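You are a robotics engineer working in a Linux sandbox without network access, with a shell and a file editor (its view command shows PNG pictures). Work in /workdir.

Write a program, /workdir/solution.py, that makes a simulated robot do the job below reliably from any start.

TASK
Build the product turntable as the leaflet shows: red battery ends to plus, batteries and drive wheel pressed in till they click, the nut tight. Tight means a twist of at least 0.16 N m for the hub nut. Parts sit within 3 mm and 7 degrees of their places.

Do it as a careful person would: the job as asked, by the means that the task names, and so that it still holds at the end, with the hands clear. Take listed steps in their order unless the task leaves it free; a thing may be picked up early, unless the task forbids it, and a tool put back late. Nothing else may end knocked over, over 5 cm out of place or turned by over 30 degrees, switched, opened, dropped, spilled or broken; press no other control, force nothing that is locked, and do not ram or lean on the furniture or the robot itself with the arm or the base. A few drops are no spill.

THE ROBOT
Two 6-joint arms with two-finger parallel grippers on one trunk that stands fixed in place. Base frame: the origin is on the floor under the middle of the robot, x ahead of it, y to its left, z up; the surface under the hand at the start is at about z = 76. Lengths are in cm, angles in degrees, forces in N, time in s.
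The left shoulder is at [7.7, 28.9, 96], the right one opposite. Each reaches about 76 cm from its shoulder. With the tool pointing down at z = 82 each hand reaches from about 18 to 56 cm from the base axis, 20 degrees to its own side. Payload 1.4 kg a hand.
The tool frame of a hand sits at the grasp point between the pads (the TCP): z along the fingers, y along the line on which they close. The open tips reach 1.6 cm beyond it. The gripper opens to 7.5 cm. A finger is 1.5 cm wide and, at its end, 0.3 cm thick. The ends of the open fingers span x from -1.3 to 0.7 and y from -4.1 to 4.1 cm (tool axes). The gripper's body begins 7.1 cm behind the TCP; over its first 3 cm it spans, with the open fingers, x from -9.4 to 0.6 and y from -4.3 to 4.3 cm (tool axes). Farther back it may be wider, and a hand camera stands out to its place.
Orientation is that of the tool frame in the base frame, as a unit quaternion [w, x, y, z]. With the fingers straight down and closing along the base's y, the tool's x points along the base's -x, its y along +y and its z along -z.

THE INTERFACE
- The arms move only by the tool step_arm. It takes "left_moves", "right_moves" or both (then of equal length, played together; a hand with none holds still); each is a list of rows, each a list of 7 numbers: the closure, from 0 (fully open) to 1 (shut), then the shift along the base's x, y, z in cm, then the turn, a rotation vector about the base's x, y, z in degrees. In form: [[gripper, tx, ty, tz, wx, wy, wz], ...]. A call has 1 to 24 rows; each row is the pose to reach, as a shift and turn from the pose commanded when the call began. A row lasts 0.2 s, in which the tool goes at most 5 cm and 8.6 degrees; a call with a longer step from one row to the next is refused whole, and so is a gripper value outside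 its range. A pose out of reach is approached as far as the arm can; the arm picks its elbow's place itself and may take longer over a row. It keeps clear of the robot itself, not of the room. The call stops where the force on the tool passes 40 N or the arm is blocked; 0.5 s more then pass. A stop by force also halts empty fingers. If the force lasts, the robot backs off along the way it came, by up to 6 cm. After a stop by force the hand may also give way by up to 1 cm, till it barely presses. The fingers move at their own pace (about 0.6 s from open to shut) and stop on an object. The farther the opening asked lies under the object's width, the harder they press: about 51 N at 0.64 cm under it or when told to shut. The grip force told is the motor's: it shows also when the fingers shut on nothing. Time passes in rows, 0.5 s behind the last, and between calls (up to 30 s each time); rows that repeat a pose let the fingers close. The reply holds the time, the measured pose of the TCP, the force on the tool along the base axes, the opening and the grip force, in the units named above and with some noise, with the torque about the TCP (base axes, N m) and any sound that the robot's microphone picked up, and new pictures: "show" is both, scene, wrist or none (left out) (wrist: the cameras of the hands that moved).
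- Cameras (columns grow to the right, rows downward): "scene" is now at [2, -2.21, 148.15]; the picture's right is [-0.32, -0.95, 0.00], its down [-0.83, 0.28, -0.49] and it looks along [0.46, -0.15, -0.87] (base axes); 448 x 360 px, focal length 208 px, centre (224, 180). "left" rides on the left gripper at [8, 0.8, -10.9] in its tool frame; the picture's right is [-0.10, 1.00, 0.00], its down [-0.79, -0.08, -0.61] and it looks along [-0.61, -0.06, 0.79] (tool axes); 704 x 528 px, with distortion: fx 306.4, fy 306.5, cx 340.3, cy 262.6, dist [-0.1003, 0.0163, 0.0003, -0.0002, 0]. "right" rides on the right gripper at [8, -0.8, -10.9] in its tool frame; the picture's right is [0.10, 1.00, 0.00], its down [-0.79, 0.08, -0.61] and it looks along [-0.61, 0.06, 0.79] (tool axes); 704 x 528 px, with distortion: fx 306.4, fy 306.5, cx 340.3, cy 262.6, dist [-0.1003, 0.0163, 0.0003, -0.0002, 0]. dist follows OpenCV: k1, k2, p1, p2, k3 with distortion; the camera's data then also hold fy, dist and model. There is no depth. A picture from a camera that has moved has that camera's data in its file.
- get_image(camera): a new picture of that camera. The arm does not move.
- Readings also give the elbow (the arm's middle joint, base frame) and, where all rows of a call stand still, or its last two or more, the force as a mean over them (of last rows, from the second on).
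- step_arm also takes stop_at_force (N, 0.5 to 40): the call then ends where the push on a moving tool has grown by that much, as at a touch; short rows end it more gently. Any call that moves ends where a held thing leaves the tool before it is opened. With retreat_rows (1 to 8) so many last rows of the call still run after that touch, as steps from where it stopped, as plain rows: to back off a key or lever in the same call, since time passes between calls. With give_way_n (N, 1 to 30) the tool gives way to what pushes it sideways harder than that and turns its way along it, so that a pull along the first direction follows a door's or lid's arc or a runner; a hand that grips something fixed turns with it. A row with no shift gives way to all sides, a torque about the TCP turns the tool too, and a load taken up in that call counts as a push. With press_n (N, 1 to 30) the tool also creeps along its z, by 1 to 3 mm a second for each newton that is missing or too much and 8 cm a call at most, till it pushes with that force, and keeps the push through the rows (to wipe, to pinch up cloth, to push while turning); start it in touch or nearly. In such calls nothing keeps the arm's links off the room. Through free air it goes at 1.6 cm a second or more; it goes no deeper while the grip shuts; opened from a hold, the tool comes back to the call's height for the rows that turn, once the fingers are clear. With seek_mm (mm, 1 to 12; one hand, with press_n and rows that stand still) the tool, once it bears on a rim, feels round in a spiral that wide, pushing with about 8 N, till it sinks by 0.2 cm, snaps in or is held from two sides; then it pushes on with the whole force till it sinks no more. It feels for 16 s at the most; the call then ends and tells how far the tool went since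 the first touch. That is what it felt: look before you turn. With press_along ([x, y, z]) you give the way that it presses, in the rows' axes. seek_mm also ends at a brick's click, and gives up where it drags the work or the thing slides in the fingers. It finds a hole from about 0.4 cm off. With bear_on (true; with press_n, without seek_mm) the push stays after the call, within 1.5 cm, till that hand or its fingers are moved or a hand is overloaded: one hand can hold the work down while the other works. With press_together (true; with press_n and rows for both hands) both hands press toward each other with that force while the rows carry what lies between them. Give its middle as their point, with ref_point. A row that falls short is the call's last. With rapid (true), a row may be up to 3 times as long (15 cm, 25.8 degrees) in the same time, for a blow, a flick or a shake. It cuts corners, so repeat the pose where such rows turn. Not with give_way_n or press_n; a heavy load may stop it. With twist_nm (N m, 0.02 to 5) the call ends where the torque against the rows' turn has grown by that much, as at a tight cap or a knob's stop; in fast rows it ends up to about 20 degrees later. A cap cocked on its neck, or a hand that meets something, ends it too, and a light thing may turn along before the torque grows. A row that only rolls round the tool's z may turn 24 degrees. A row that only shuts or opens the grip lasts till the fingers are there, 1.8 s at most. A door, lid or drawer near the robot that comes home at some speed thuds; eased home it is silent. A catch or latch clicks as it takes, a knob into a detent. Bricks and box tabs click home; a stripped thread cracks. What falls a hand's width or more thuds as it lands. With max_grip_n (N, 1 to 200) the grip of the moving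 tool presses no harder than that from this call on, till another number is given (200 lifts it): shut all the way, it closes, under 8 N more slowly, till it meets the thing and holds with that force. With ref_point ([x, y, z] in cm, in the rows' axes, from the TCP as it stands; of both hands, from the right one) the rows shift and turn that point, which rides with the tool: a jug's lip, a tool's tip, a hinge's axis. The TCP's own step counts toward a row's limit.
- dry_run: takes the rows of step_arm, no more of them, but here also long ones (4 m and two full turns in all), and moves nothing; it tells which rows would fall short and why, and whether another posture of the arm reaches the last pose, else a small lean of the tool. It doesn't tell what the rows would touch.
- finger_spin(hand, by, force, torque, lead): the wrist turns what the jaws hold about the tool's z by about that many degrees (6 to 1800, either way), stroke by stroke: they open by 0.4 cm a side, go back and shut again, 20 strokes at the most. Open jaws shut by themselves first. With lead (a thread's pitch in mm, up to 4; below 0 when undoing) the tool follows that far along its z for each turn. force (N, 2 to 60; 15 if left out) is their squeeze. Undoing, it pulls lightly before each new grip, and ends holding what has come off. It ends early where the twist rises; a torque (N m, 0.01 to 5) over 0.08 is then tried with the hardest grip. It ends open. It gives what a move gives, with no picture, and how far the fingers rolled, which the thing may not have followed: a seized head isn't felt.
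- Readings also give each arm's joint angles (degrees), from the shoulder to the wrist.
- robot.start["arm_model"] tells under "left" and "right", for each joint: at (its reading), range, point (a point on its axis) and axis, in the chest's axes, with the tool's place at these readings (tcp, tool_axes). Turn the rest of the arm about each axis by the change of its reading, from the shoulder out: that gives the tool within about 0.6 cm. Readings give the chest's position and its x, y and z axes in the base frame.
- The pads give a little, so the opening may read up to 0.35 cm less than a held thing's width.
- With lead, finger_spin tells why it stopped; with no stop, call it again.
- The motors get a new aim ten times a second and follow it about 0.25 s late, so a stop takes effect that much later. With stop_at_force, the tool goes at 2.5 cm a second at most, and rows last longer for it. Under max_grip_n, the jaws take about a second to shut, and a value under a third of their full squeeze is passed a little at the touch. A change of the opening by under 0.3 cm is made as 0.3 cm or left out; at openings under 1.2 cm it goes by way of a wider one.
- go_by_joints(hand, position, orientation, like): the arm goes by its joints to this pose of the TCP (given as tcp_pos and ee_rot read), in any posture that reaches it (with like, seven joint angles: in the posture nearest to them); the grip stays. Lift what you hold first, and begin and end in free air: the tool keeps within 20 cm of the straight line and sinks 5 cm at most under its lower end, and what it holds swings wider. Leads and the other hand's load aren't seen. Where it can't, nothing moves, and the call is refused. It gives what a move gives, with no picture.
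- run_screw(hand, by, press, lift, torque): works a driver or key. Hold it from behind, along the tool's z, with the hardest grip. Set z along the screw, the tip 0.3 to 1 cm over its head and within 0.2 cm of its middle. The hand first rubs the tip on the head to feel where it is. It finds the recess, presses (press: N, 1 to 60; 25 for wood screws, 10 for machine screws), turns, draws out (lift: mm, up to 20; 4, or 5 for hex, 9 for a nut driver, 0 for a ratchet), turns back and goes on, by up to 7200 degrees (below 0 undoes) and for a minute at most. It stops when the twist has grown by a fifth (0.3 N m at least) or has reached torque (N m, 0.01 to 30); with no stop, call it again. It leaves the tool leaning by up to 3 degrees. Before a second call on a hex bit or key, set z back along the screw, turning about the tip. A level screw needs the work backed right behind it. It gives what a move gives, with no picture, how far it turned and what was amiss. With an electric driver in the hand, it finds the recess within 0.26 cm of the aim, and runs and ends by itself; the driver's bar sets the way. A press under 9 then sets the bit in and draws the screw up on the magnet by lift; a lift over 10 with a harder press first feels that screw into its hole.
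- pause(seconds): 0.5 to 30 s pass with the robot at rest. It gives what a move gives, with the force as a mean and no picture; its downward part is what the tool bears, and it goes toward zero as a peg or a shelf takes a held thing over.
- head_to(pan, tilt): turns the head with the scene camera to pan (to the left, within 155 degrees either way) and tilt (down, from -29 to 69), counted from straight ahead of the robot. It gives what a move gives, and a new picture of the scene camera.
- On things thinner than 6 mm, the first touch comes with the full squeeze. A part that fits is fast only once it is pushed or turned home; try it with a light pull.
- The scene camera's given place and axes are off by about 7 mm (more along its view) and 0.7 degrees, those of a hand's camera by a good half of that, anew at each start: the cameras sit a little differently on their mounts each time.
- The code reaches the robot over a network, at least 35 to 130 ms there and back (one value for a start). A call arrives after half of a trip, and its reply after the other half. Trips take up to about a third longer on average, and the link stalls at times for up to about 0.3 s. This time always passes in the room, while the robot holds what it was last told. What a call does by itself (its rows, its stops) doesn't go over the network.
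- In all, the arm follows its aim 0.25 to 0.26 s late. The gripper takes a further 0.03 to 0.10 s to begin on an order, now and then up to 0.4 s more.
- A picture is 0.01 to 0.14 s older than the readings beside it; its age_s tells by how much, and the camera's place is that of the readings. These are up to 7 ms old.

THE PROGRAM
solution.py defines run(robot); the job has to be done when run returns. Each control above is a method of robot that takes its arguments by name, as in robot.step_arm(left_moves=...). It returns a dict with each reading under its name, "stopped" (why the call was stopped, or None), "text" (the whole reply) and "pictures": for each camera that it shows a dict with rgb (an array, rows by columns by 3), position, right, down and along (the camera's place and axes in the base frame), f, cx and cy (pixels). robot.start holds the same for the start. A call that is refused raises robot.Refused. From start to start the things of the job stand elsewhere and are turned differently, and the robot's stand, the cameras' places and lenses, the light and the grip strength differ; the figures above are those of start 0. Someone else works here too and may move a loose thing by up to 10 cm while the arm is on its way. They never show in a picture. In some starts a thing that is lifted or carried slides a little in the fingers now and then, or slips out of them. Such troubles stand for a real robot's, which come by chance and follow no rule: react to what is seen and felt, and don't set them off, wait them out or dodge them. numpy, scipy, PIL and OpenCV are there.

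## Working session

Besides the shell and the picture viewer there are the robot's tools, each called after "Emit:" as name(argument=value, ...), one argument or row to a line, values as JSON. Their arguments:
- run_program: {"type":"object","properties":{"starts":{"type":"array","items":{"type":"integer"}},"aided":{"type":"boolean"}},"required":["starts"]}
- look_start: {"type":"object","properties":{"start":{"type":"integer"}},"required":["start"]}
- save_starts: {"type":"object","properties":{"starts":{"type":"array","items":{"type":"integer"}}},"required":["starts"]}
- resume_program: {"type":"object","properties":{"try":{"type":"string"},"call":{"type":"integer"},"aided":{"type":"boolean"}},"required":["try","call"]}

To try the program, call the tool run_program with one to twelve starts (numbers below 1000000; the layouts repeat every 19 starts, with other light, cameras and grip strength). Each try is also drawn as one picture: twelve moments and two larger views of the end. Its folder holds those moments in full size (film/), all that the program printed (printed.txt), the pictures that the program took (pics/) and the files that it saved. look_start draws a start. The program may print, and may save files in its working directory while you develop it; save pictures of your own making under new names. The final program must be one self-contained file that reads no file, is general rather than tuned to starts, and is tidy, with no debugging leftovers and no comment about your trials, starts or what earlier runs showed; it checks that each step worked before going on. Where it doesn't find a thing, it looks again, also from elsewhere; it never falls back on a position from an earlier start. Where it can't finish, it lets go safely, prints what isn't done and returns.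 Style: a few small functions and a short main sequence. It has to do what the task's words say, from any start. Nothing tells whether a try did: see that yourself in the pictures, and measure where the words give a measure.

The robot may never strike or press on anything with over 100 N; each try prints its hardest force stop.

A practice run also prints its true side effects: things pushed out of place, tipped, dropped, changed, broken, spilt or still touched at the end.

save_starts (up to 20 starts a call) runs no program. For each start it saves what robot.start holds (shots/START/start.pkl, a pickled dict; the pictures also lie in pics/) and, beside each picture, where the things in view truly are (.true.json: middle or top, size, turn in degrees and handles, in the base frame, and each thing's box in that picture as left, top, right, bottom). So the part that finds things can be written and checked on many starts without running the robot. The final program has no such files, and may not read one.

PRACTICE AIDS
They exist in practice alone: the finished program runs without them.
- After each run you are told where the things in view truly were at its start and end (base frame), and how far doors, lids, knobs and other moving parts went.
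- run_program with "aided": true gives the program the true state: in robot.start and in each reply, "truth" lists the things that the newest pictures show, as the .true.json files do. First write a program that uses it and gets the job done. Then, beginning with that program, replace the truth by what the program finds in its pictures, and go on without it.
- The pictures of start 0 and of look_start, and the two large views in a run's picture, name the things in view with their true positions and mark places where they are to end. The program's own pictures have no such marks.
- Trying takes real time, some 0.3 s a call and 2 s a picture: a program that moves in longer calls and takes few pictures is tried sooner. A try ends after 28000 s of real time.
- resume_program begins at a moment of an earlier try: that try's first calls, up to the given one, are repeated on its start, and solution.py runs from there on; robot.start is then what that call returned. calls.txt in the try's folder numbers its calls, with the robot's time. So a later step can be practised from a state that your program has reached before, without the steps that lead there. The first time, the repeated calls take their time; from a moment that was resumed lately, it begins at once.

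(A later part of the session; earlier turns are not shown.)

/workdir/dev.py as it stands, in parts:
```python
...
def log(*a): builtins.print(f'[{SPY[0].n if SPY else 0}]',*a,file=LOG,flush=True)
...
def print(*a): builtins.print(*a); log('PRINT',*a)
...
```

View /workdir/v/a.png

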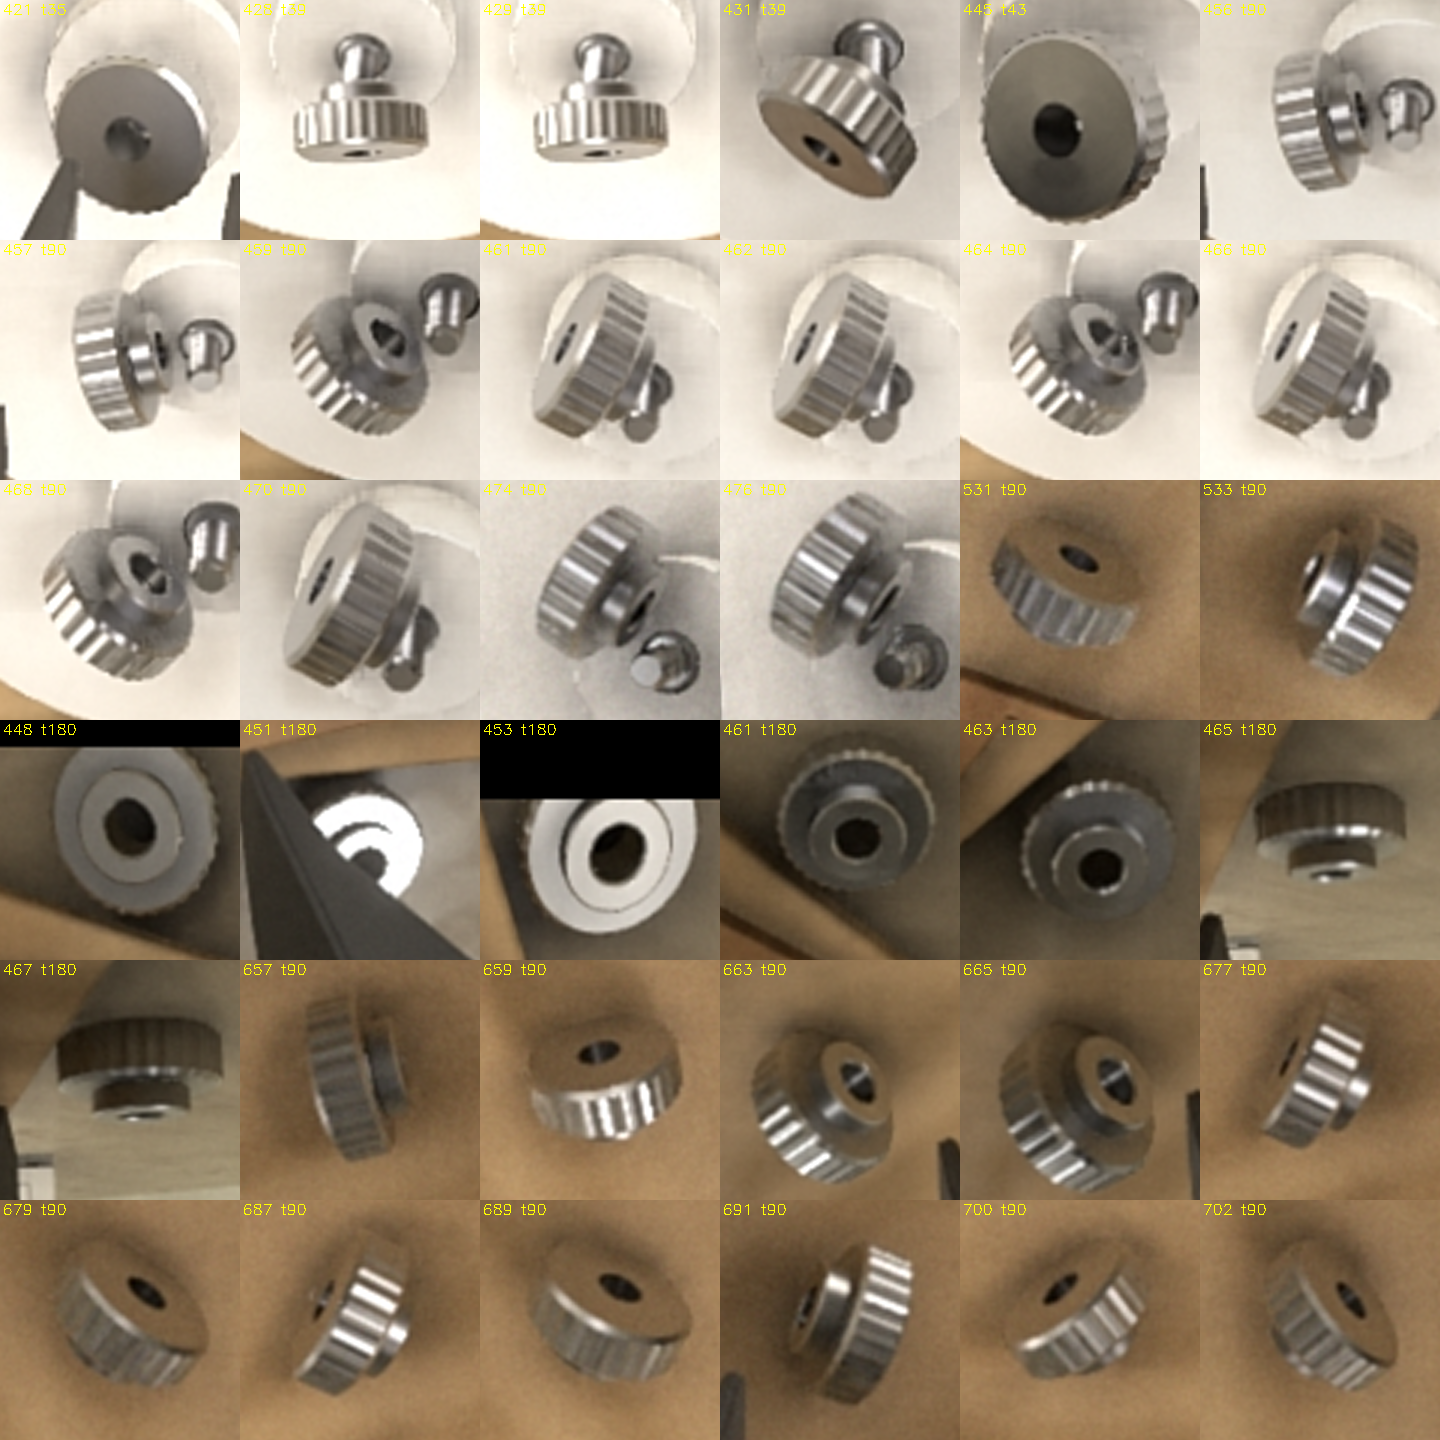

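```bash
cd /workdir && cat > t80.py <<'E'
import glob,re,collections
import numpy as np
C=collections.defaultdict(list); M=collections.defaultdict(list)
for d in sorted(glob.glob('runs/04[68]_*')+glob.glob('runs/05[23]_*')+glob.glob('runs/039_*')):
    st=None; peck=None
    for l in open(d+'/log.txt'):
        m=re.match(r'\[\d+\] STATE (\S+)',l)
        if m: st=m[1]; peck=None
        m=re.match(r'\[(\d+)\] confirm (\S+) .*\[\(array\(\[(.*?)\]\), (\d+)',l)
        if m and st in('8','nut','2'): C[st].append((float(m[2]),int(m[4]),d[5:],m[1]))
        m=re.match(r'\[\d+\] peck \d+ .* at \[(.*?)\] chance (\S+)',l)
        if m: peck=float(m[2])
        m=re.match(r'\[\d+\] miss \[(.*?)\]',l)
        if m and peck is not None: M[st,peck>.3].append(float(m[1].split()[2])); peck=None
for k,v in C.items(): print(k,'ok',sorted(q for q,t,*_ in v if t<8),'bad',[x for x in v if x[1]>=8])
for k,v in sorted(M.items()): print(k,len(v),sorted(v)[:8],np.median(v))
E
python3 t80.py; grep -h "peck.*hub nut" runs/04[68]_*/log.txt runs/05[23]_*/log.txt | sed -E 's/ aim .* at / /; s/err.*ray \[[^]]*\]//' | awk '{$1="";print}' | grep -v -E "chance (0.9|1.0)" | cut -c1-120
```

```text
2 ok [0.41, 0.43, 0.44, 0.45, 0.47, 0.48, 0.48, 0.48, 0.48, 0.49, 0.49, 0.49, 0.51, 0.51, 0.52, 0.53, 0.53, 0.54, 0.54, 0.55, 0.56, 0.56, 0.56, 0.56, 0.57, 0.57, 0.57, 0.57, 0.57, 0.58, 0.58, 0.58, 0.58, 0.58, 0.59, 0.59, 0.59, 0.6, 0.61, 0.62, 0.64, 0.64, 0.65, 0.67, 0.68, 0.71, 0.74, 0.74, 0.74, 0.77, 0.77, 0.78, 0.79, 0.81, 0.82, 0.83, 0.84, 0.89, 0.97] bad []
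8 ok [0.61, 0.62, 0.62, 0.64, 0.65, 0.65, 0.66, 0.66, 0.67, 0.67, 0.68, 0.68, 0.68, 0.69, 0.69, 0.7, 0.71, 0.71, 0.72, 0.73, 0.73, 0.73, 0.73, 0.73, 0.73, 0.74, 0.74, 0.74, 0.75, 0.76, 0.76, 0.76, 0.76, 0.77, 0.78, 0.78, 0.79, 0.79, 0.79, 0.8, 0.8, 0.8, 0.81, 0.82, 0.82, 0.82, 0.83, 0.84, 0.84, 0.84, 0.85, 0.88, 0.88, 0.88, 0.89, 0.92, 0.95, 0.95] bad [(0.37, 39, '053_start188', '429')]
nut ok [0.56, 0.61, 0.62, 0.63, 0.63, 0.64, 0.64, 0.66, 0.66, 0.66, 0.67, 0.67, 0.68, 0.69, 0.69, 0.69, 0.7, 0.7, 0.71, 0.71, 0.72, 0.73, 0.73, 0.74, 0.74, 0.74, 0.75, 0.75, 0.75, 0.76, 0.76, 0.76, 0.77, 0.77, 0.77, 0.77, 0.77, 0.78, 0.78, 0.78, 0.78, 0.79, 0.79, 0.79, 0.79, 0.79, 0.8, 0.81, 0.81, 0.82, 0.82, 0.83, 0.85, 0.85, 0.85, 0.89] bad [(0.29, 90, '053_start188', '457'), (0.25, 90, '053_start188', '459'), (0.28, 90, '053_start188', '461'), (0.29, 90, '053_start188', '462'), (0.36, 90, '053_start188', '464'), (0.25, 90, '053_start188', '466')]
('0', False) 7 [-0.46, -0.41, -0.38, -0.29, -0.14, 0.0, 0.25] -0.29
('0', True) 7 [-1.84, -0.9, -0.61, -0.53, -0.47, -0.46, -0.12] -0.53
('1', False) 16 [-0.74, -0.47, -0.41, -0.41, -0.29, -0.28, -0.23, -0.19] -0.15
('1', True) 1 [-0.26] -0.26
('2', False) 12 [-0.55, -0.55, -0.54, -0.41, -0.39, -0.29, -0.21, -0.18] -0.25
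('2', True) 1 [-0.2] -0.2
('3', False) 8 [-0.63, -0.6, -0.55, -0.51, -0.48, -0.4, -0.23, -0.08] -0.495
('3', True) 1 [-0.64] -0.64
('4', False) 1 [-0.19] -0.19
('7', False) 162 [-0.76, -0.6, -0.54, -0.53, -0.53, -0.52, -0.5, -0.5] -0.295
('8', False) 61 [-0.94, -0.76, -0.57, -0.57, -0.55, -0.54, -0.53, -0.51] -0.24
('8', True) 31 [-1.28, -1.22, -1.22, -0.85, -0.79, -0.67, -0.65, -0.56] -0.34
('9', False) 78 [-0.65, -0.59, -0.51, -0.51, -0.49, -0.48, -0.47, -0.46] -0.20500000000000002
 peck 0 hub nut [ 0.08 -0.05 0.82] chance 0.01 [(array([ 0.2, -0.1, 8.6]), 0)]
 peck 1 hub nut [-0.33 -0.13 0.84] chance 0.00 [(array([-0.2, -0.2, 8.7]), 1)]
 peck 0 hub nut [-0.05 0.01 0.2 ] chance 0.51 [(array([0., 0., 8.]), 0)]
 peck 1 hub nut [-0.22 0.25 0.83] chance 0.00 [(array([-0.11, 0.2 , 8.6 ]), 0)]
 peck 0 hub nut [-0.02 0.09 0.3 ] chance 0.43 [(array([0., 0., 8.]), 0)]
 peck 1 hub nut [0.19 0.27 0.96] chance 0.00 [(array([0.3, 0.2, 8.7]), 1)]
 peck 0 hub nut [ 0.02 -0.08 0.82] chance 0.00 [(array([ 0.2, -0. , 8.7]), 2)]
 peck 1 hub nut [-0.28 -0.35 0.8 ] chance 0.00 [(array([-0.1, -0.3, 8.6]), 2)]
 peck 0 hub nut [-0.06 0. 0.03] chance 0.62 [(array([0., 0., 8.]), 0)]
 peck 1 hub nut [0.25 0.17 0.69] chance 0.00 [(array([0.2, 0.2, 8.6]), 0)]
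 peck 0 hub nut [-0.06 0.01 1.01] chance 0.01 [(array([ 0.1, -0.2, 8.6]), 1)]
 peck 1 hub nut [-0.31 0.13 1. ] chance 0.00 [(array([-0.2, -0.1, 8.6]), 1)]
 peck 0 hub nut [0.19 0.05 0.11] chance 0.42 [(array([0.4, 0.3, 8.7]), 2)]
 peck 1 hub nut [ 0.34 -0.31 0.1 ] chance 0.02 [(array([ 0.6, -0.1, 8.7]), 2)]
 peck 2 hub nut [ 0.02 -0.23 0.1 ] chance 0.00 [(array([ 0.2, -0. , 8.7]), 2)]
 peck 3 hub nut [-0.2 -0.13 0.09] chance 0.00 [(array([0. , 0.1, 8.7]), 2)]
 peck 0 hub nut [0.15 0.08 0.3 ] chance 0.38 [(array([0., 0., 8.]), 0)]
 peck 1 hub nut [ 0.21 -0.33 0.93] chance 0.00 [(array([-0.01, -0.41, 8.6 ]), 1)]
 peck 0 hub nut [0.03 0.15 0.49] chance 0.23 [(array([ 0.2, -0. , 8.8]), 18)]
 peck 0 hub nut [ 0.06 -0.17 -0.3 ] chance 0.84 [(array([0., 0., 8.]), 0)]
 peck 0 hub nut [0.21 0.06 0.32] chance 0.23 [(array([ 0.3, -0.1, 8.7]), 2)]
 peck 1 hub nut [-0.06 -0.1 0.3 ] chance 0.08 [(array([ 0.1, -0.2, 8.6]), 1)]
 peck 0 hub nut [-0.16 0.02 -0.26] chance 0.82 [(array([0., 0., 8.]), 0)]
 peck 0 hub nut [-0.04 -0.23 -0.32] chance 0.83 [(array([0., 0., 8.]), 0)]
 peck 0 hub nut [-0.12 0.02 0.58] chance 0.21 [(array([-0.22, 0.05, 8.7 ]), 6)]
 peck 0 hub nut [-0.03 0.13 0.2 ] chance 0.48 [(array([-0.01, 0.4 , 8.7 ]), 2)]
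 peck 1 hub nut [0.4 0.08 0.19] chance 0.03 [(array([0.49, 0.31, 8.6 ]), 2)]
 peck 0 hub nut [0.11 0.11 0.7 ] chance 0.08 [(array([0.04, 0.2 , 8.7 ]), 3)]
 peck 1 hub nut [ 0.14 -0.05 0.69] chance 0.01 [(array([0.12, 0.08, 8.7 ]), 3)]
 peck 0 hub nut [ 0.01 -0.08 -0.38] chance 0.87 [(array([0., 0., 8.]), 0)]
 peck 0 hub nut [ 0.18 -0. 0.4 ] chance 0.29 [(array([ 0.4, -0.2, 8.7]), 2)]
 peck 1 hub nut [-0.12 -0.07 0.39] chance 0.07 [(array([-0. , -0.3, 8.7]), 1)]
 peck 2 hub nut [-0.05 -0.02 0.38] chance 0.07 [(array([ 0.1, -0.2, 8.7]), 1)]
 peck 0 hub nut [ 0.09 -0.04 0.98] chance 0.01 [(array([ 0.08, -0.21, 8.6 ]), 1)]
 peck 0 hub nut [ 0.11 -0.04 0.15] chance 0.50 [(array([ 0.1, -0.3, 8.7]), 1)]
 peck 1 hub nut [-0.42 0.04 0.14] chance 0.03 [(array([-0.4, -0.2, 8.7]), 2)]
 peck 0 hub nut [-0.06 0.03 -0.34] chance 0.86 [(array([0., 0., 8.]), 0)]
 peck 0 hub nut [-0.26 -0.06 0.52] chance 0.25 [(array([0. , 0. , 7.9]), 0)]
 peck 1 hub nut [0.14 0.09 1.15] chance 0.00 [(array([0.42, 0.16, 8.6 ]), 0)]
 peck 0 hub nut [-0.08 0.09 0.25] chance 0.47 [(array([0., 0., 8.]), 0)]
 peck 1 hub nut [0.34 0.07 0.85] chance 0.00 [(array([ 0.4 , -0.06, 8.6 ]), 0)]
 peck 0 hub nut [-0.02 0.02 0.08] chance 0.65 [(array([0., 0., 8.]), 0)]
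 peck 1 hub nut [-0.32 -0.41 0.71] chance 0.00 [(array([-0.29, -0.51, 8.6 ]), 0)]
 peck 0 hub nut [ 0.11 -0.11 -0.11] chance 0.55 [(array([0.7 , 0.11, 8.7 ]), 3)]
 peck 1 hub nut [ 0.27 -0.58 -0.1 ] chance 0.04 [(array([ 0.81, -0.39, 8.7 ]), 4)]
 peck 2 hub nut [-0.2 -0.35 -0.14] chance 0.00 [(array([ 0.3 , -0.19, 8.7 ]), 2)]
 peck 3 hub nut [-0.24 -0.17 -0.14] chance 0.00 [(array([0.3 , 0.01, 8.7 ]), 2)]
 peck 4 hub nut [-0.25 -0.21 -0.14] chance 0.00 [(array([0.3 , 0.01, 8.7 ]), 2)]
 peck 0 hub nut [-0.05 0.06 0.31] chance 0.43 [(array([0., 0., 8.]), 0)]
 peck 1 hub nut [0.33 0.18 0.95] chance 0.00 [(array([0.4, 0.1, 8.6]), 0)]
 peck 0 hub nut [ 0.05 -0.1 0.66] chance 0.02 [(array([-0. , -0.1, 8.6]), 3)]
 peck 0 hub nut [ 0.08 -0.06 0.27] chance 0.47 [(array([0., 0., 8.]), 0)]
 peck 1 hub nut [-0.18 -0.3 0.91] chance 0.00 [(array([-0.2, -0.2, 8.6]), 1)]
 peck 0 hub nut [ 0.04 -0.08 0.01] chance 0.72 [(array([0., 0., 8.]), 0)]
 peck 1 hub nut [0.2 0.26 0.66] chance 0.00 [(array([0.29, 0.31, 8.7 ]), 1)]
 peck 0 hub nut [ 0.06 -0.03 0.56] chance 0.45 [(array([0., 0., 8.]), 0)]
 peck 1 hub nut [0.46 0.18 1.22] chance 0.00 [(array([0.5, 0.2, 8.7]), 0)]
 peck 0 hub nut [-0.06 0.08 0.22] chance 0.49 [(array([0., 0., 8.]), 0)]
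 peck 1 hub nut [0.19 0.51 0.85] chance 0.00 [(array([0.2 , 0.46, 8.6 ]), 0)]
 peck 0 hub nut [-0.02 -0. 0.11] chance 0.58 [(array([0., 0., 8.]), 0)]
 peck 1 hub nut [0.41 0.31 0.76] chance 0.00 [(array([0.47, 0.32, 8.6 ]), 0)]
 peck 0 hub nut [-0.13 0.04 -0.3 ] chance 0.86 [(array([0., 0., 8.]), 0)]
 peck 0 hub nut [-0.18 -0.31 0.95] chance 0.01 [(array([-0.12, -0.29, 8.7 ]), 2)]
 peck 0 hub nut [ 0.02 -0.03 0.1 ] chance 0.61 [(array([0., 0., 8.]), 0)]
 peck 1 hub nut [ 0.06 -0.39 0.75] chance 0.00 [(array([ 0.08, -0.31, 8.7 ]), 1)]
 peck 0 hub nut [-0.06 0.08 0.24] chance 0.50 [(array([0., 0., 8.]), 0)]
 peck 1 hub nut [0.4 0.13 0.88] chance 0.00 [(array([0.4, 0.1, 8.6]), 0)]
 peck 0 hub nut [-0.12 -0.05 -0.26] chance 0.83 [(array([0., 0., 8.]), 0)]
 peck 0 hub nut [ 0.1 -0.05 0.31] chance 0.43 [(array([0., 0., 8.]), 0)]
 peck 1 hub nut [-0.19 -0.41 0.94] chance 0.00 [(array([-0.2, -0.4, 8.6]), 1)]
 peck 2 hub nut [ 0.08 -0.11 0.87] chance 0.00 [(array([-0. , -0.1, 8.5]), 1)]
 peck 0 hub nut [-0.06 0.09 0.23] chance 0.47 [(array([0., 0., 8.]), 0)]
 peck 0 hub nut [ 0.11 -0.08 0.08] chance 0.53 [(array([ 0.4, -0.3, 8.6]), 0)]
 peck 1 hub nut [-0.31 -0.29 0.1 ] chance 0.03 [(array([-0. , -0.5, 8.6]), 1)]
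 peck 2 hub nut [-0.16 0.02 0.09] chance 0.01 [(array([ 0.1, -0.2, 8.6]), 0)]
 peck 0 hub nut [ 0.03 -0.04 0.32] chance 0.57 [(array([ 0.1, -0.2, 8.7]), 1)]
 peck 1 hub nut [ 0.13 -0.56 0.31] chance 0.04 [(array([ 0.2, -0.7, 8.6]), 1)]
 peck 0 hub nut [ 0.01 -0.05 0.31] chance 0.41 [(array([-0.21, -0.08, 8.6 ]), 2)]
 peck 1 hub nut [-0.05 0.35 0.3 ] chance 0.02 [(array([-0.27, 0.33, 8.6 ]), 2)]
 peck 0 hub nut [-0.17 -0.09 0.71] chance 0.03 [(array([-0.3 , -0.11, 8.7 ]), 3)]
 peck 1 hub nut [-0.02 -0.07 0.7 ] chance 0.01 [(array([-0.2, -0.1, 8.7]), 3)]
 peck 0 hub nut [0.21 0.11 0.31] chance 0.26 [(array([ 0.4 , -0.09, 8.6 ]), 1)]
 peck 0 hub nut [0.04 0.03 0.17] chance 0.53 [(array([0., 0., 8.]), 0)]
 peck 1 hub nut [ 0.35 -0.32 0.82] chance 0.00 [(array([ 0.3, -0.4, 8.6]), 0)]
 peck 0 hub nut [-0.09 0.09 0.33] chance 0.43 [(array([0., 0., 8.]), 0)]
 peck 1 hub nut [0.31 0.04 0.97] chance 0.00 [(array([ 0.39, -0.13, 8.6 ]), 0)]
```

```bash
cd /workdir && wc -l src/*.py && cat src/j_handle.py
```

```text
   90 src/a_geom.py
  193 src/b_view.py
   54 src/c_chain.py
   54 src/c_gripper.py
  135 src/d_models.py
   74 src/d_sorts.py
  166 src/e_find.py
  221 src/f_arm.py
   64 src/g_calibrate.py
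  186 src/h_bench.py
   69 src/i_plan.py
  280 src/j_handle.py
   82 src/k_nut.py
   73 src/z_main.py
 1741 total


# ---------------------------------------------------------------- taking, carrying and fitting a part

def backed(T, distance):
    return T @ pose(-Z * distance)


class Doubt:
    """A cloud of weighted guesses at how far a held part truly lies from where it is seen, which is mostly along
    the camera's ray, and at how far the arm drifts aside as it lowers the part."""

    def __init__(self, seat, ray, count=30000):
        errors = RANDOM.normal(0, seat.doubt[0], (count, 3)) + RANDOM.normal(0, seat.doubt[1], (count, 1)) * ray
        self.errors, self.drifts = errors * RANDOM.choice([1, 1, 1, 1, 2], (count, 1)), RANDOM.normal(0, 0.09, (count, 3))
        self.seat, self.weights, self.down = seat, np.ones(count) / count, None

    def best_aim(self):
        aims = -RANDOM.choice(self.errors + self.drifts, 800, p=self.weights) * [1, 1, 0]
        return aims[np.exp(-norm(aims[:, None] - aims, axis=2) ** 2 / 0.04).sum(1).argmax()]

    def weigh(self, misfits):
        self.weights *= np.exp(-0.5 * misfits ** 2) + 0.02
        self.weights /= self.weights.sum()

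    def landed(self, aim, place, axis):
        """Learn from the place, counted from its seat, at which the part is seen held up. Returns the chance that it is in.
        A lying part that is caught by one end tips up there."""
        funnel, way = np.array(self.seat.funnel), self.seat.T[:3, 2]
        self.errors += RANDOM.normal(0, 0.015, self.errors.shape)
        places = place + self.errors + RANDOM.normal(0, 0.045, self.errors.shape)
        misses, heights = places * [1, 1, 0], places[:, 2]
        if way[2] < 0.5:
            lengthwise, slope = misses @ way, axis[2] * np.sign(axis @ way)
            tipped = np.maximum(slope * np.sign(lengthwise), 0) * (abs(lengthwise) > funnel[0, 0])
            misses, heights = (misses + np.outer(lengthwise, way)) / 2, heights + tipped * self.seat.kind.shape.top
            self.weigh((abs(slope) - tipped) / 0.07)
        self.weigh((heights - np.interp(norm(misses, axis=1), *funnel.T)) / 0.11)
        self.weigh(norm((place - aim - self.drifts)[:, :2], axis=1) / 0.12)
        self.down = heights < funnel[0, 1] + min(0.45, (funnel[1, 1] - funnel[0, 1]) / 2)
        return self.weights @ self.down

    def centred_at(self, place):
        self.errors[:, :2] = RANDOM.normal(-place[:2], 0.1, (len(self.errors), 2))

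    def not_in(self):
        self.weigh(2.0 * self.down)


class Hand:
    """An arm at work on one part. hold is the part's pose in the tool's axes while it is held."""

    def __init__(self, bench, part, carry):
        self.bench, self.part, self.shape, self.name = bench, part, part.shape, part.kind.name
        self.carry, self.arm, self.grip, self.hold, self.view = carry, carry.arm, carry.grip, None, None
        self.standoff = TIP + 0.6 - apply(inv(self.grip.T), self.shape.points)[:, 2].min()
        part.pose = carry.start

    def see_part(self):
        """Find the part anew before the open fingers; glare may hide the colours of a shiny one. Returns the tool's pose for taking it."""
        tilt, trust = (0.3, 0.6) if self.shape.shiny else (2, 0)
        T, quality = refit(self.arm.look(), self.shape, self.part.pose, 1.2, [0.3] * 3 + [tilt] * 3, trust)
        log('see_part', round(quality, 2), (T - self.part.pose)[:3, 3], round(angle(T[:3, 2], self.part.pose[:3, 2]), 1))
        if quality < 0.26:
            raise Trouble(f"the {self.name} isn't where it was")
        self.part.pose = T
        return T @ self.grip.T

    def take(self):
        arm, grip = self.arm, self.grip
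        arm.other.park()
        arm.travel(backed(self.part.pose @ grip.T, self.standoff + 2), grip.width + ROOM)
        arm.settle(backed(self.see_part(), self.standoff), 0.2)
        goal = self.see_part()
        arm.settle(backed(goal, self.standoff - 0.2), 0.12)
        arm.straight(goal)
        with suppress(Trouble):
            arm.settle(goal, 0.15)
        log('at part', gap(goal, arm.pose), arm.force)
        if norm(gap(goal, arm.pose)[:3]) > 0.6:
            raise Trouble(f"the fingers don't get round the {self.name}")
        middle = (inv(arm.pose) @ self.part.pose)[:3, 3]
        arm.set_opening(0, max_grip_n=self.part.kind.squeeze)
        log('width', arm.width, grip.width)
        self.check_width()
        self.hold = pose(middle * [1, 0, 1], grip.T[:3, :3].T)
        arm.load = apply(self.hold, self.shape.points)
        arm.straight(moved(arm.pose, Z * 4))
        self.see_hold(arm.look(), least_shift=0)

    def check_width(self):
        if not -0.55 < self.arm.width - self.grip.width < 0.25:
            raise Trouble(f"the {self.name} isn't held as it should be")

    def fit_hold(self, view, expected):
        """The pose of the held part in a picture, and the quality of that fit. Steel mirrors what is around it,
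        so a tilt of it has to show plainly. A part that is nearly hidden is taken to be where it is expected."""
        product, closing, shiny = self.bench.product, self.hold[1, :3], self.shape.shiny
        solids = solids_at(self.arm.pose, finger_solids(self.arm.width)) + solids_at(product.pose, product.solids)
        model, ray, fits = self.shape.among(solids_at(inv(expected), solids)).edges, unit((expected - view.T)[:3, 3]), []
        if len(model(apply(inv(expected), view.T[:3, 3]))) < 18:
            return expected, 1.0
        for tilt, farther in ((0, 0), (0, -0.6), (0, 0.6), (-8, 0), (8, 0), (-18, 0), (18, 0)):
            start = moved(expected @ turned(closing * tilt), ray * farther)
            slack = np.r_[0.1 - 0.05 * abs(closing), (0.5 + 1.5 * abs(closing)) * (0.03 if shiny and not tilt else 1)]
            for guess in [start] + ranked(view, model, [start], 1):
                T, quality = fit_pose([view], model, guess, slack, (4, 3, 2, 2))
                fits.append((T, quality - 0.08 * (guess is not start) - (0.25 if shiny else 0.1) * (tilt != 0) - 0.2 * (farther != 0)))
        return best_of(fits)

    def see_hold(self, view, least_shift=0.15):
        """Find how the part sits in the fingers, and mask it in the view. Its distance from the camera, which a picture
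        tells poorly, is kept unless it has shifted."""
        self.check_width()
        tool, gripper, view.hidden = self.arm.pose, view.hidden, np.zeros_like(view.hidden)
        T, quality = self.fit_hold(view, tool @ self.hold)
        log('hold', round(quality, 2), gap(self.hold, inv(tool) @ T), (inv(tool) @ T)[:3, 3])
        if quality < 0.3:
            raise Trouble(f"the {self.name} has shifted in the fingers")
        shift, ray = (T - tool @ self.hold)[:3, 3], unit((T - view.T)[:3, 3])
        if norm(np.cross(shift, ray)) < least_shift:
            T = moved(T, -ray * (shift @ ray))
        self.hold, self.part.pose, self.view, view.hidden = inv(tool) @ T, T, view, gripper
        view.hide(self.part.points())

    def look_down(self, at_base=True):
        view = self.arm.look()
        self.see_hold(view)
        if at_base and not self.bench.see_base(view):
            raise Trouble("the base isn't where it was")

    def tool_for(self, T):
        """The tool's pose that brings the part to the pose T in the base."""
        return self.bench.product.pose @ T @ inv(self.hold)

    def offset(self, T):
        return (inv(self.bench.product.pose) @ self.part.pose - T)[:3, 3]

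    def lookout(self, over):
        """A pose in the free air near this one from which the camera sees the base. The platter hides it from right above."""
        arm, product, view = self.arm, self.bench.product, copy(self.view)

        def shown(T):
            view.T = T @ arm.mount
            return in_picture(view, product.pose, product.bare_edges)[2].mean() + min(arm.chain.room(arm.joints(T)), 4) / 20

        aside = [over @ pose([x, y, 0]) for x in (-4, -1, 2, 5) for y in (14, -14)] if self.shape is PLATTER else [over]
        return max((moved(T, Z * arm.lift_needed(T)) for T in aside), key=shown)

    def check_hold(self, T):
        arm = self.arm
        cost = arm.costs(self.tool_for(T)[None], self.bench.obstacles(self.part) - Z * 0.6, LEVEL, arm.width, arm.width, least_room=0)[0]
        if not np.isfinite(cost) or norm(gap(inv(self.grip.T), self.hold)[3:]) > 14:
            raise Trouble(f"the {self.name} is held askew")

    def bring(self, T, hover):
        """Carry the part over the pose T in the base."""
        self.arm.travel(self.lookout(self.tool_for(moved(T, Z * hover))))
        self.look_down()
        self.check_hold(T)
        self.arm.travel(self.tool_for(moved(T, Z * (hover + 0.4))))

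    def hover(self, T):
        """Hold the part at the pose T in the base, as the hand's camera sees both."""
        self.arm.glide([self.tool_for(T)])
        for _ in range(4):
            self.look_down(at_base=self.shape is not PLATTER)
            miss = gap(self.arm.pose, self.tool_for(T))
            log('miss', self.offset(T), miss[3:], rel_truth(self.name))
            if norm(miss[:3]) > 2:
                self.arm.travel(self.tool_for(T))
            self.arm.settle(self.tool_for(T), 0.11)
            if norm(miss[:3]) < 0.5 and norm(miss[3:]) < 2.5:
                return
        raise Trouble(f"the {self.name} doesn't come to rest over its place")

    def feel_stud(self, T):
        """Lean the part's hole against the stud from four sides of the pose T. Returns how far from T the middle seems to be.
        The arm bends under the harder push, so that it reads only a share of that."""
        middle = np.zeros(3)
        for way in (X, -X, Y, -Y):
            self.arm.glide([self.tool_for(moved(T, way * 0.7))])
            self.part.pose = self.arm.pose @ self.hold
            middle += abs(way) * self.offset(T) / 2 / 0.72
        log('stud', middle)
        return middle

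    def press_from_above(self, most):
        """Let go of the part and press on its top till it clicks. Up there the fingertips clear more of what is around it."""
        arm, point = self.arm, self.part.pose[:3, 3]
        on_top = moved(arm.pose, (self.part.pose @ self.grip.side)[:3, 2])
        self.let_go()
        arm.set_opening(self.grip.width / 2)
        arm.straight(moved(on_top, Z))
        arm.settle(moved(on_top, Z), 0.12)
        arm.sink(on_top, 1, lowest=-1.6)
        if not arm.press_till_click(point, most):
            raise Trouble(f"the {self.name} doesn't click")

    def feel_in(self, T, seat):
        """Lower the part to the pose T in the base. Where it is held up, lift it and try the likeliest spot; where that is unclear,
        feel the height of the seat's rim for comparison. Returns whether it went in."""
        arm, product, hidden, rim = self.arm, self.bench.product, self.shape is PLATTER, seat.funnel[1][1]
        tool = (T @ inv(self.hold))[:3, :3]
        doubt = Doubt(seat, tool @ unit((self.hold - arm.mount)[:3, 3]))
        height, unclear, vain_presses = seat.funnel[-1][1] + 0.6, False, 0
        for attempt in range(20 if hidden else 10):
            aim = moved(T, unit(tool[:, 1] * [1, 1, 0]) * 0.45 if unclear else doubt.best_aim())
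            self.hover(moved(aim, Z * height))
            arm.heard = ""
            arm.sink(self.tool_for(aim), height, lowest=-1.6)
            self.look_down(at_base=not hidden)
            place = self.offset(T)
            chance = doubt.landed((aim - T)[:3, 3], place, self.part.pose[:3, 2] @ product.pose[:3, :3])
            log('peck', attempt, self.name, 'aim', (aim - T)[:2, 3], 'at', place, 'chance %.2f' % chance, 'err', doubt.weights @ doubt.errors, 'ray', tool @ unit((self.hold - arm.mount)[:3, 3]), rel_truth(self.name))
            if "snap" in arm.heard or (chance > 0.78 and not seat.press):
                return True
            if chance > 0.45 and seat.press:
                if arm.press_till_click(self.part.pose[:3, 3], seat.press):
                    return True
                vain_presses += chance > 0.75
                if vain_presses == 2:
                    self.press_from_above(seat.press)
                    return True
                doubt.not_in()
            height, unclear = max(place[2] + rim * (chance > 0.3), rim - 0.2) + 0.55, chance > 0.3 and not (unclear or seat.press)
            arm.glide([moved(arm.pose, Z * (height - place[2]))])
            self.check_hold(T)
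            if hidden and attempt % 6 == 1 and height < seat.funnel[-1][1] - 0.6:
                guess = doubt.best_aim()
                doubt.centred_at(guess + self.feel_stud(moved(T, guess + Z * height)))
        return False

    def fit(self, seat):
        """Take the part to its seat and check it there: by its click, or else by eye."""
        T = inv(self.bench.product.pose) @ self.carry.end
        self.take()
        for _ in range(2):
            self.bring(T, seat.funnel[-1][1] + 0.6)
            if self.feel_in(T, seat):
                self.let_go()
                if seat.press:
                    return self.bench.add(self.part, T)
                if self.bench.confirm(self.arm, self.part, T):
                    return None
                raise Trouble(f"the {self.name} doesn't sit right")
        raise Trouble(f"the {self.name} doesn't go into its place")

    def set_down(self, T):
        """Lower the part onto the board, where it is to have about the pose T."""
        goal = T @ self.grip.T
        goal = moved(goal, (T - goal @ self.hold)[:3, 3])
        self.arm.travel(moved(goal, Z * 1.5))
        self.check_width()
        self.arm.sink(goal, 1.5, lowest=-2.2)
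        self.part.pose = self.arm.pose @ self.hold

    def relay(self):
        self.take()
        self.set_down(self.carry.end)
        self.let_go()
        self.part.failures[:] = 0

    def let_go(self):
        arm, self.hold = self.arm, None
        arm.relax()
        arm.set_opening(max(arm.width + LEAST_ROOM * arm.closure, self.grip.width + LEAST_ROOM))
        arm.load = NOTHING
        arm.straight(backed(arm.pose, self.standoff + 1))

    def give_up(self):
        """Get the hand free. What it still holds goes back to where it was taken from."""
        self.part.failures[self.carry.way] += 1
        if self.hold is not None:
            self.part.pose = self.arm.pose @ self.hold
            with suppress(Trouble):
                if self.arm.width > 0.5:
                    self.set_down(self.carry.start)
        with suppress(Trouble):
            self.let_go()
```

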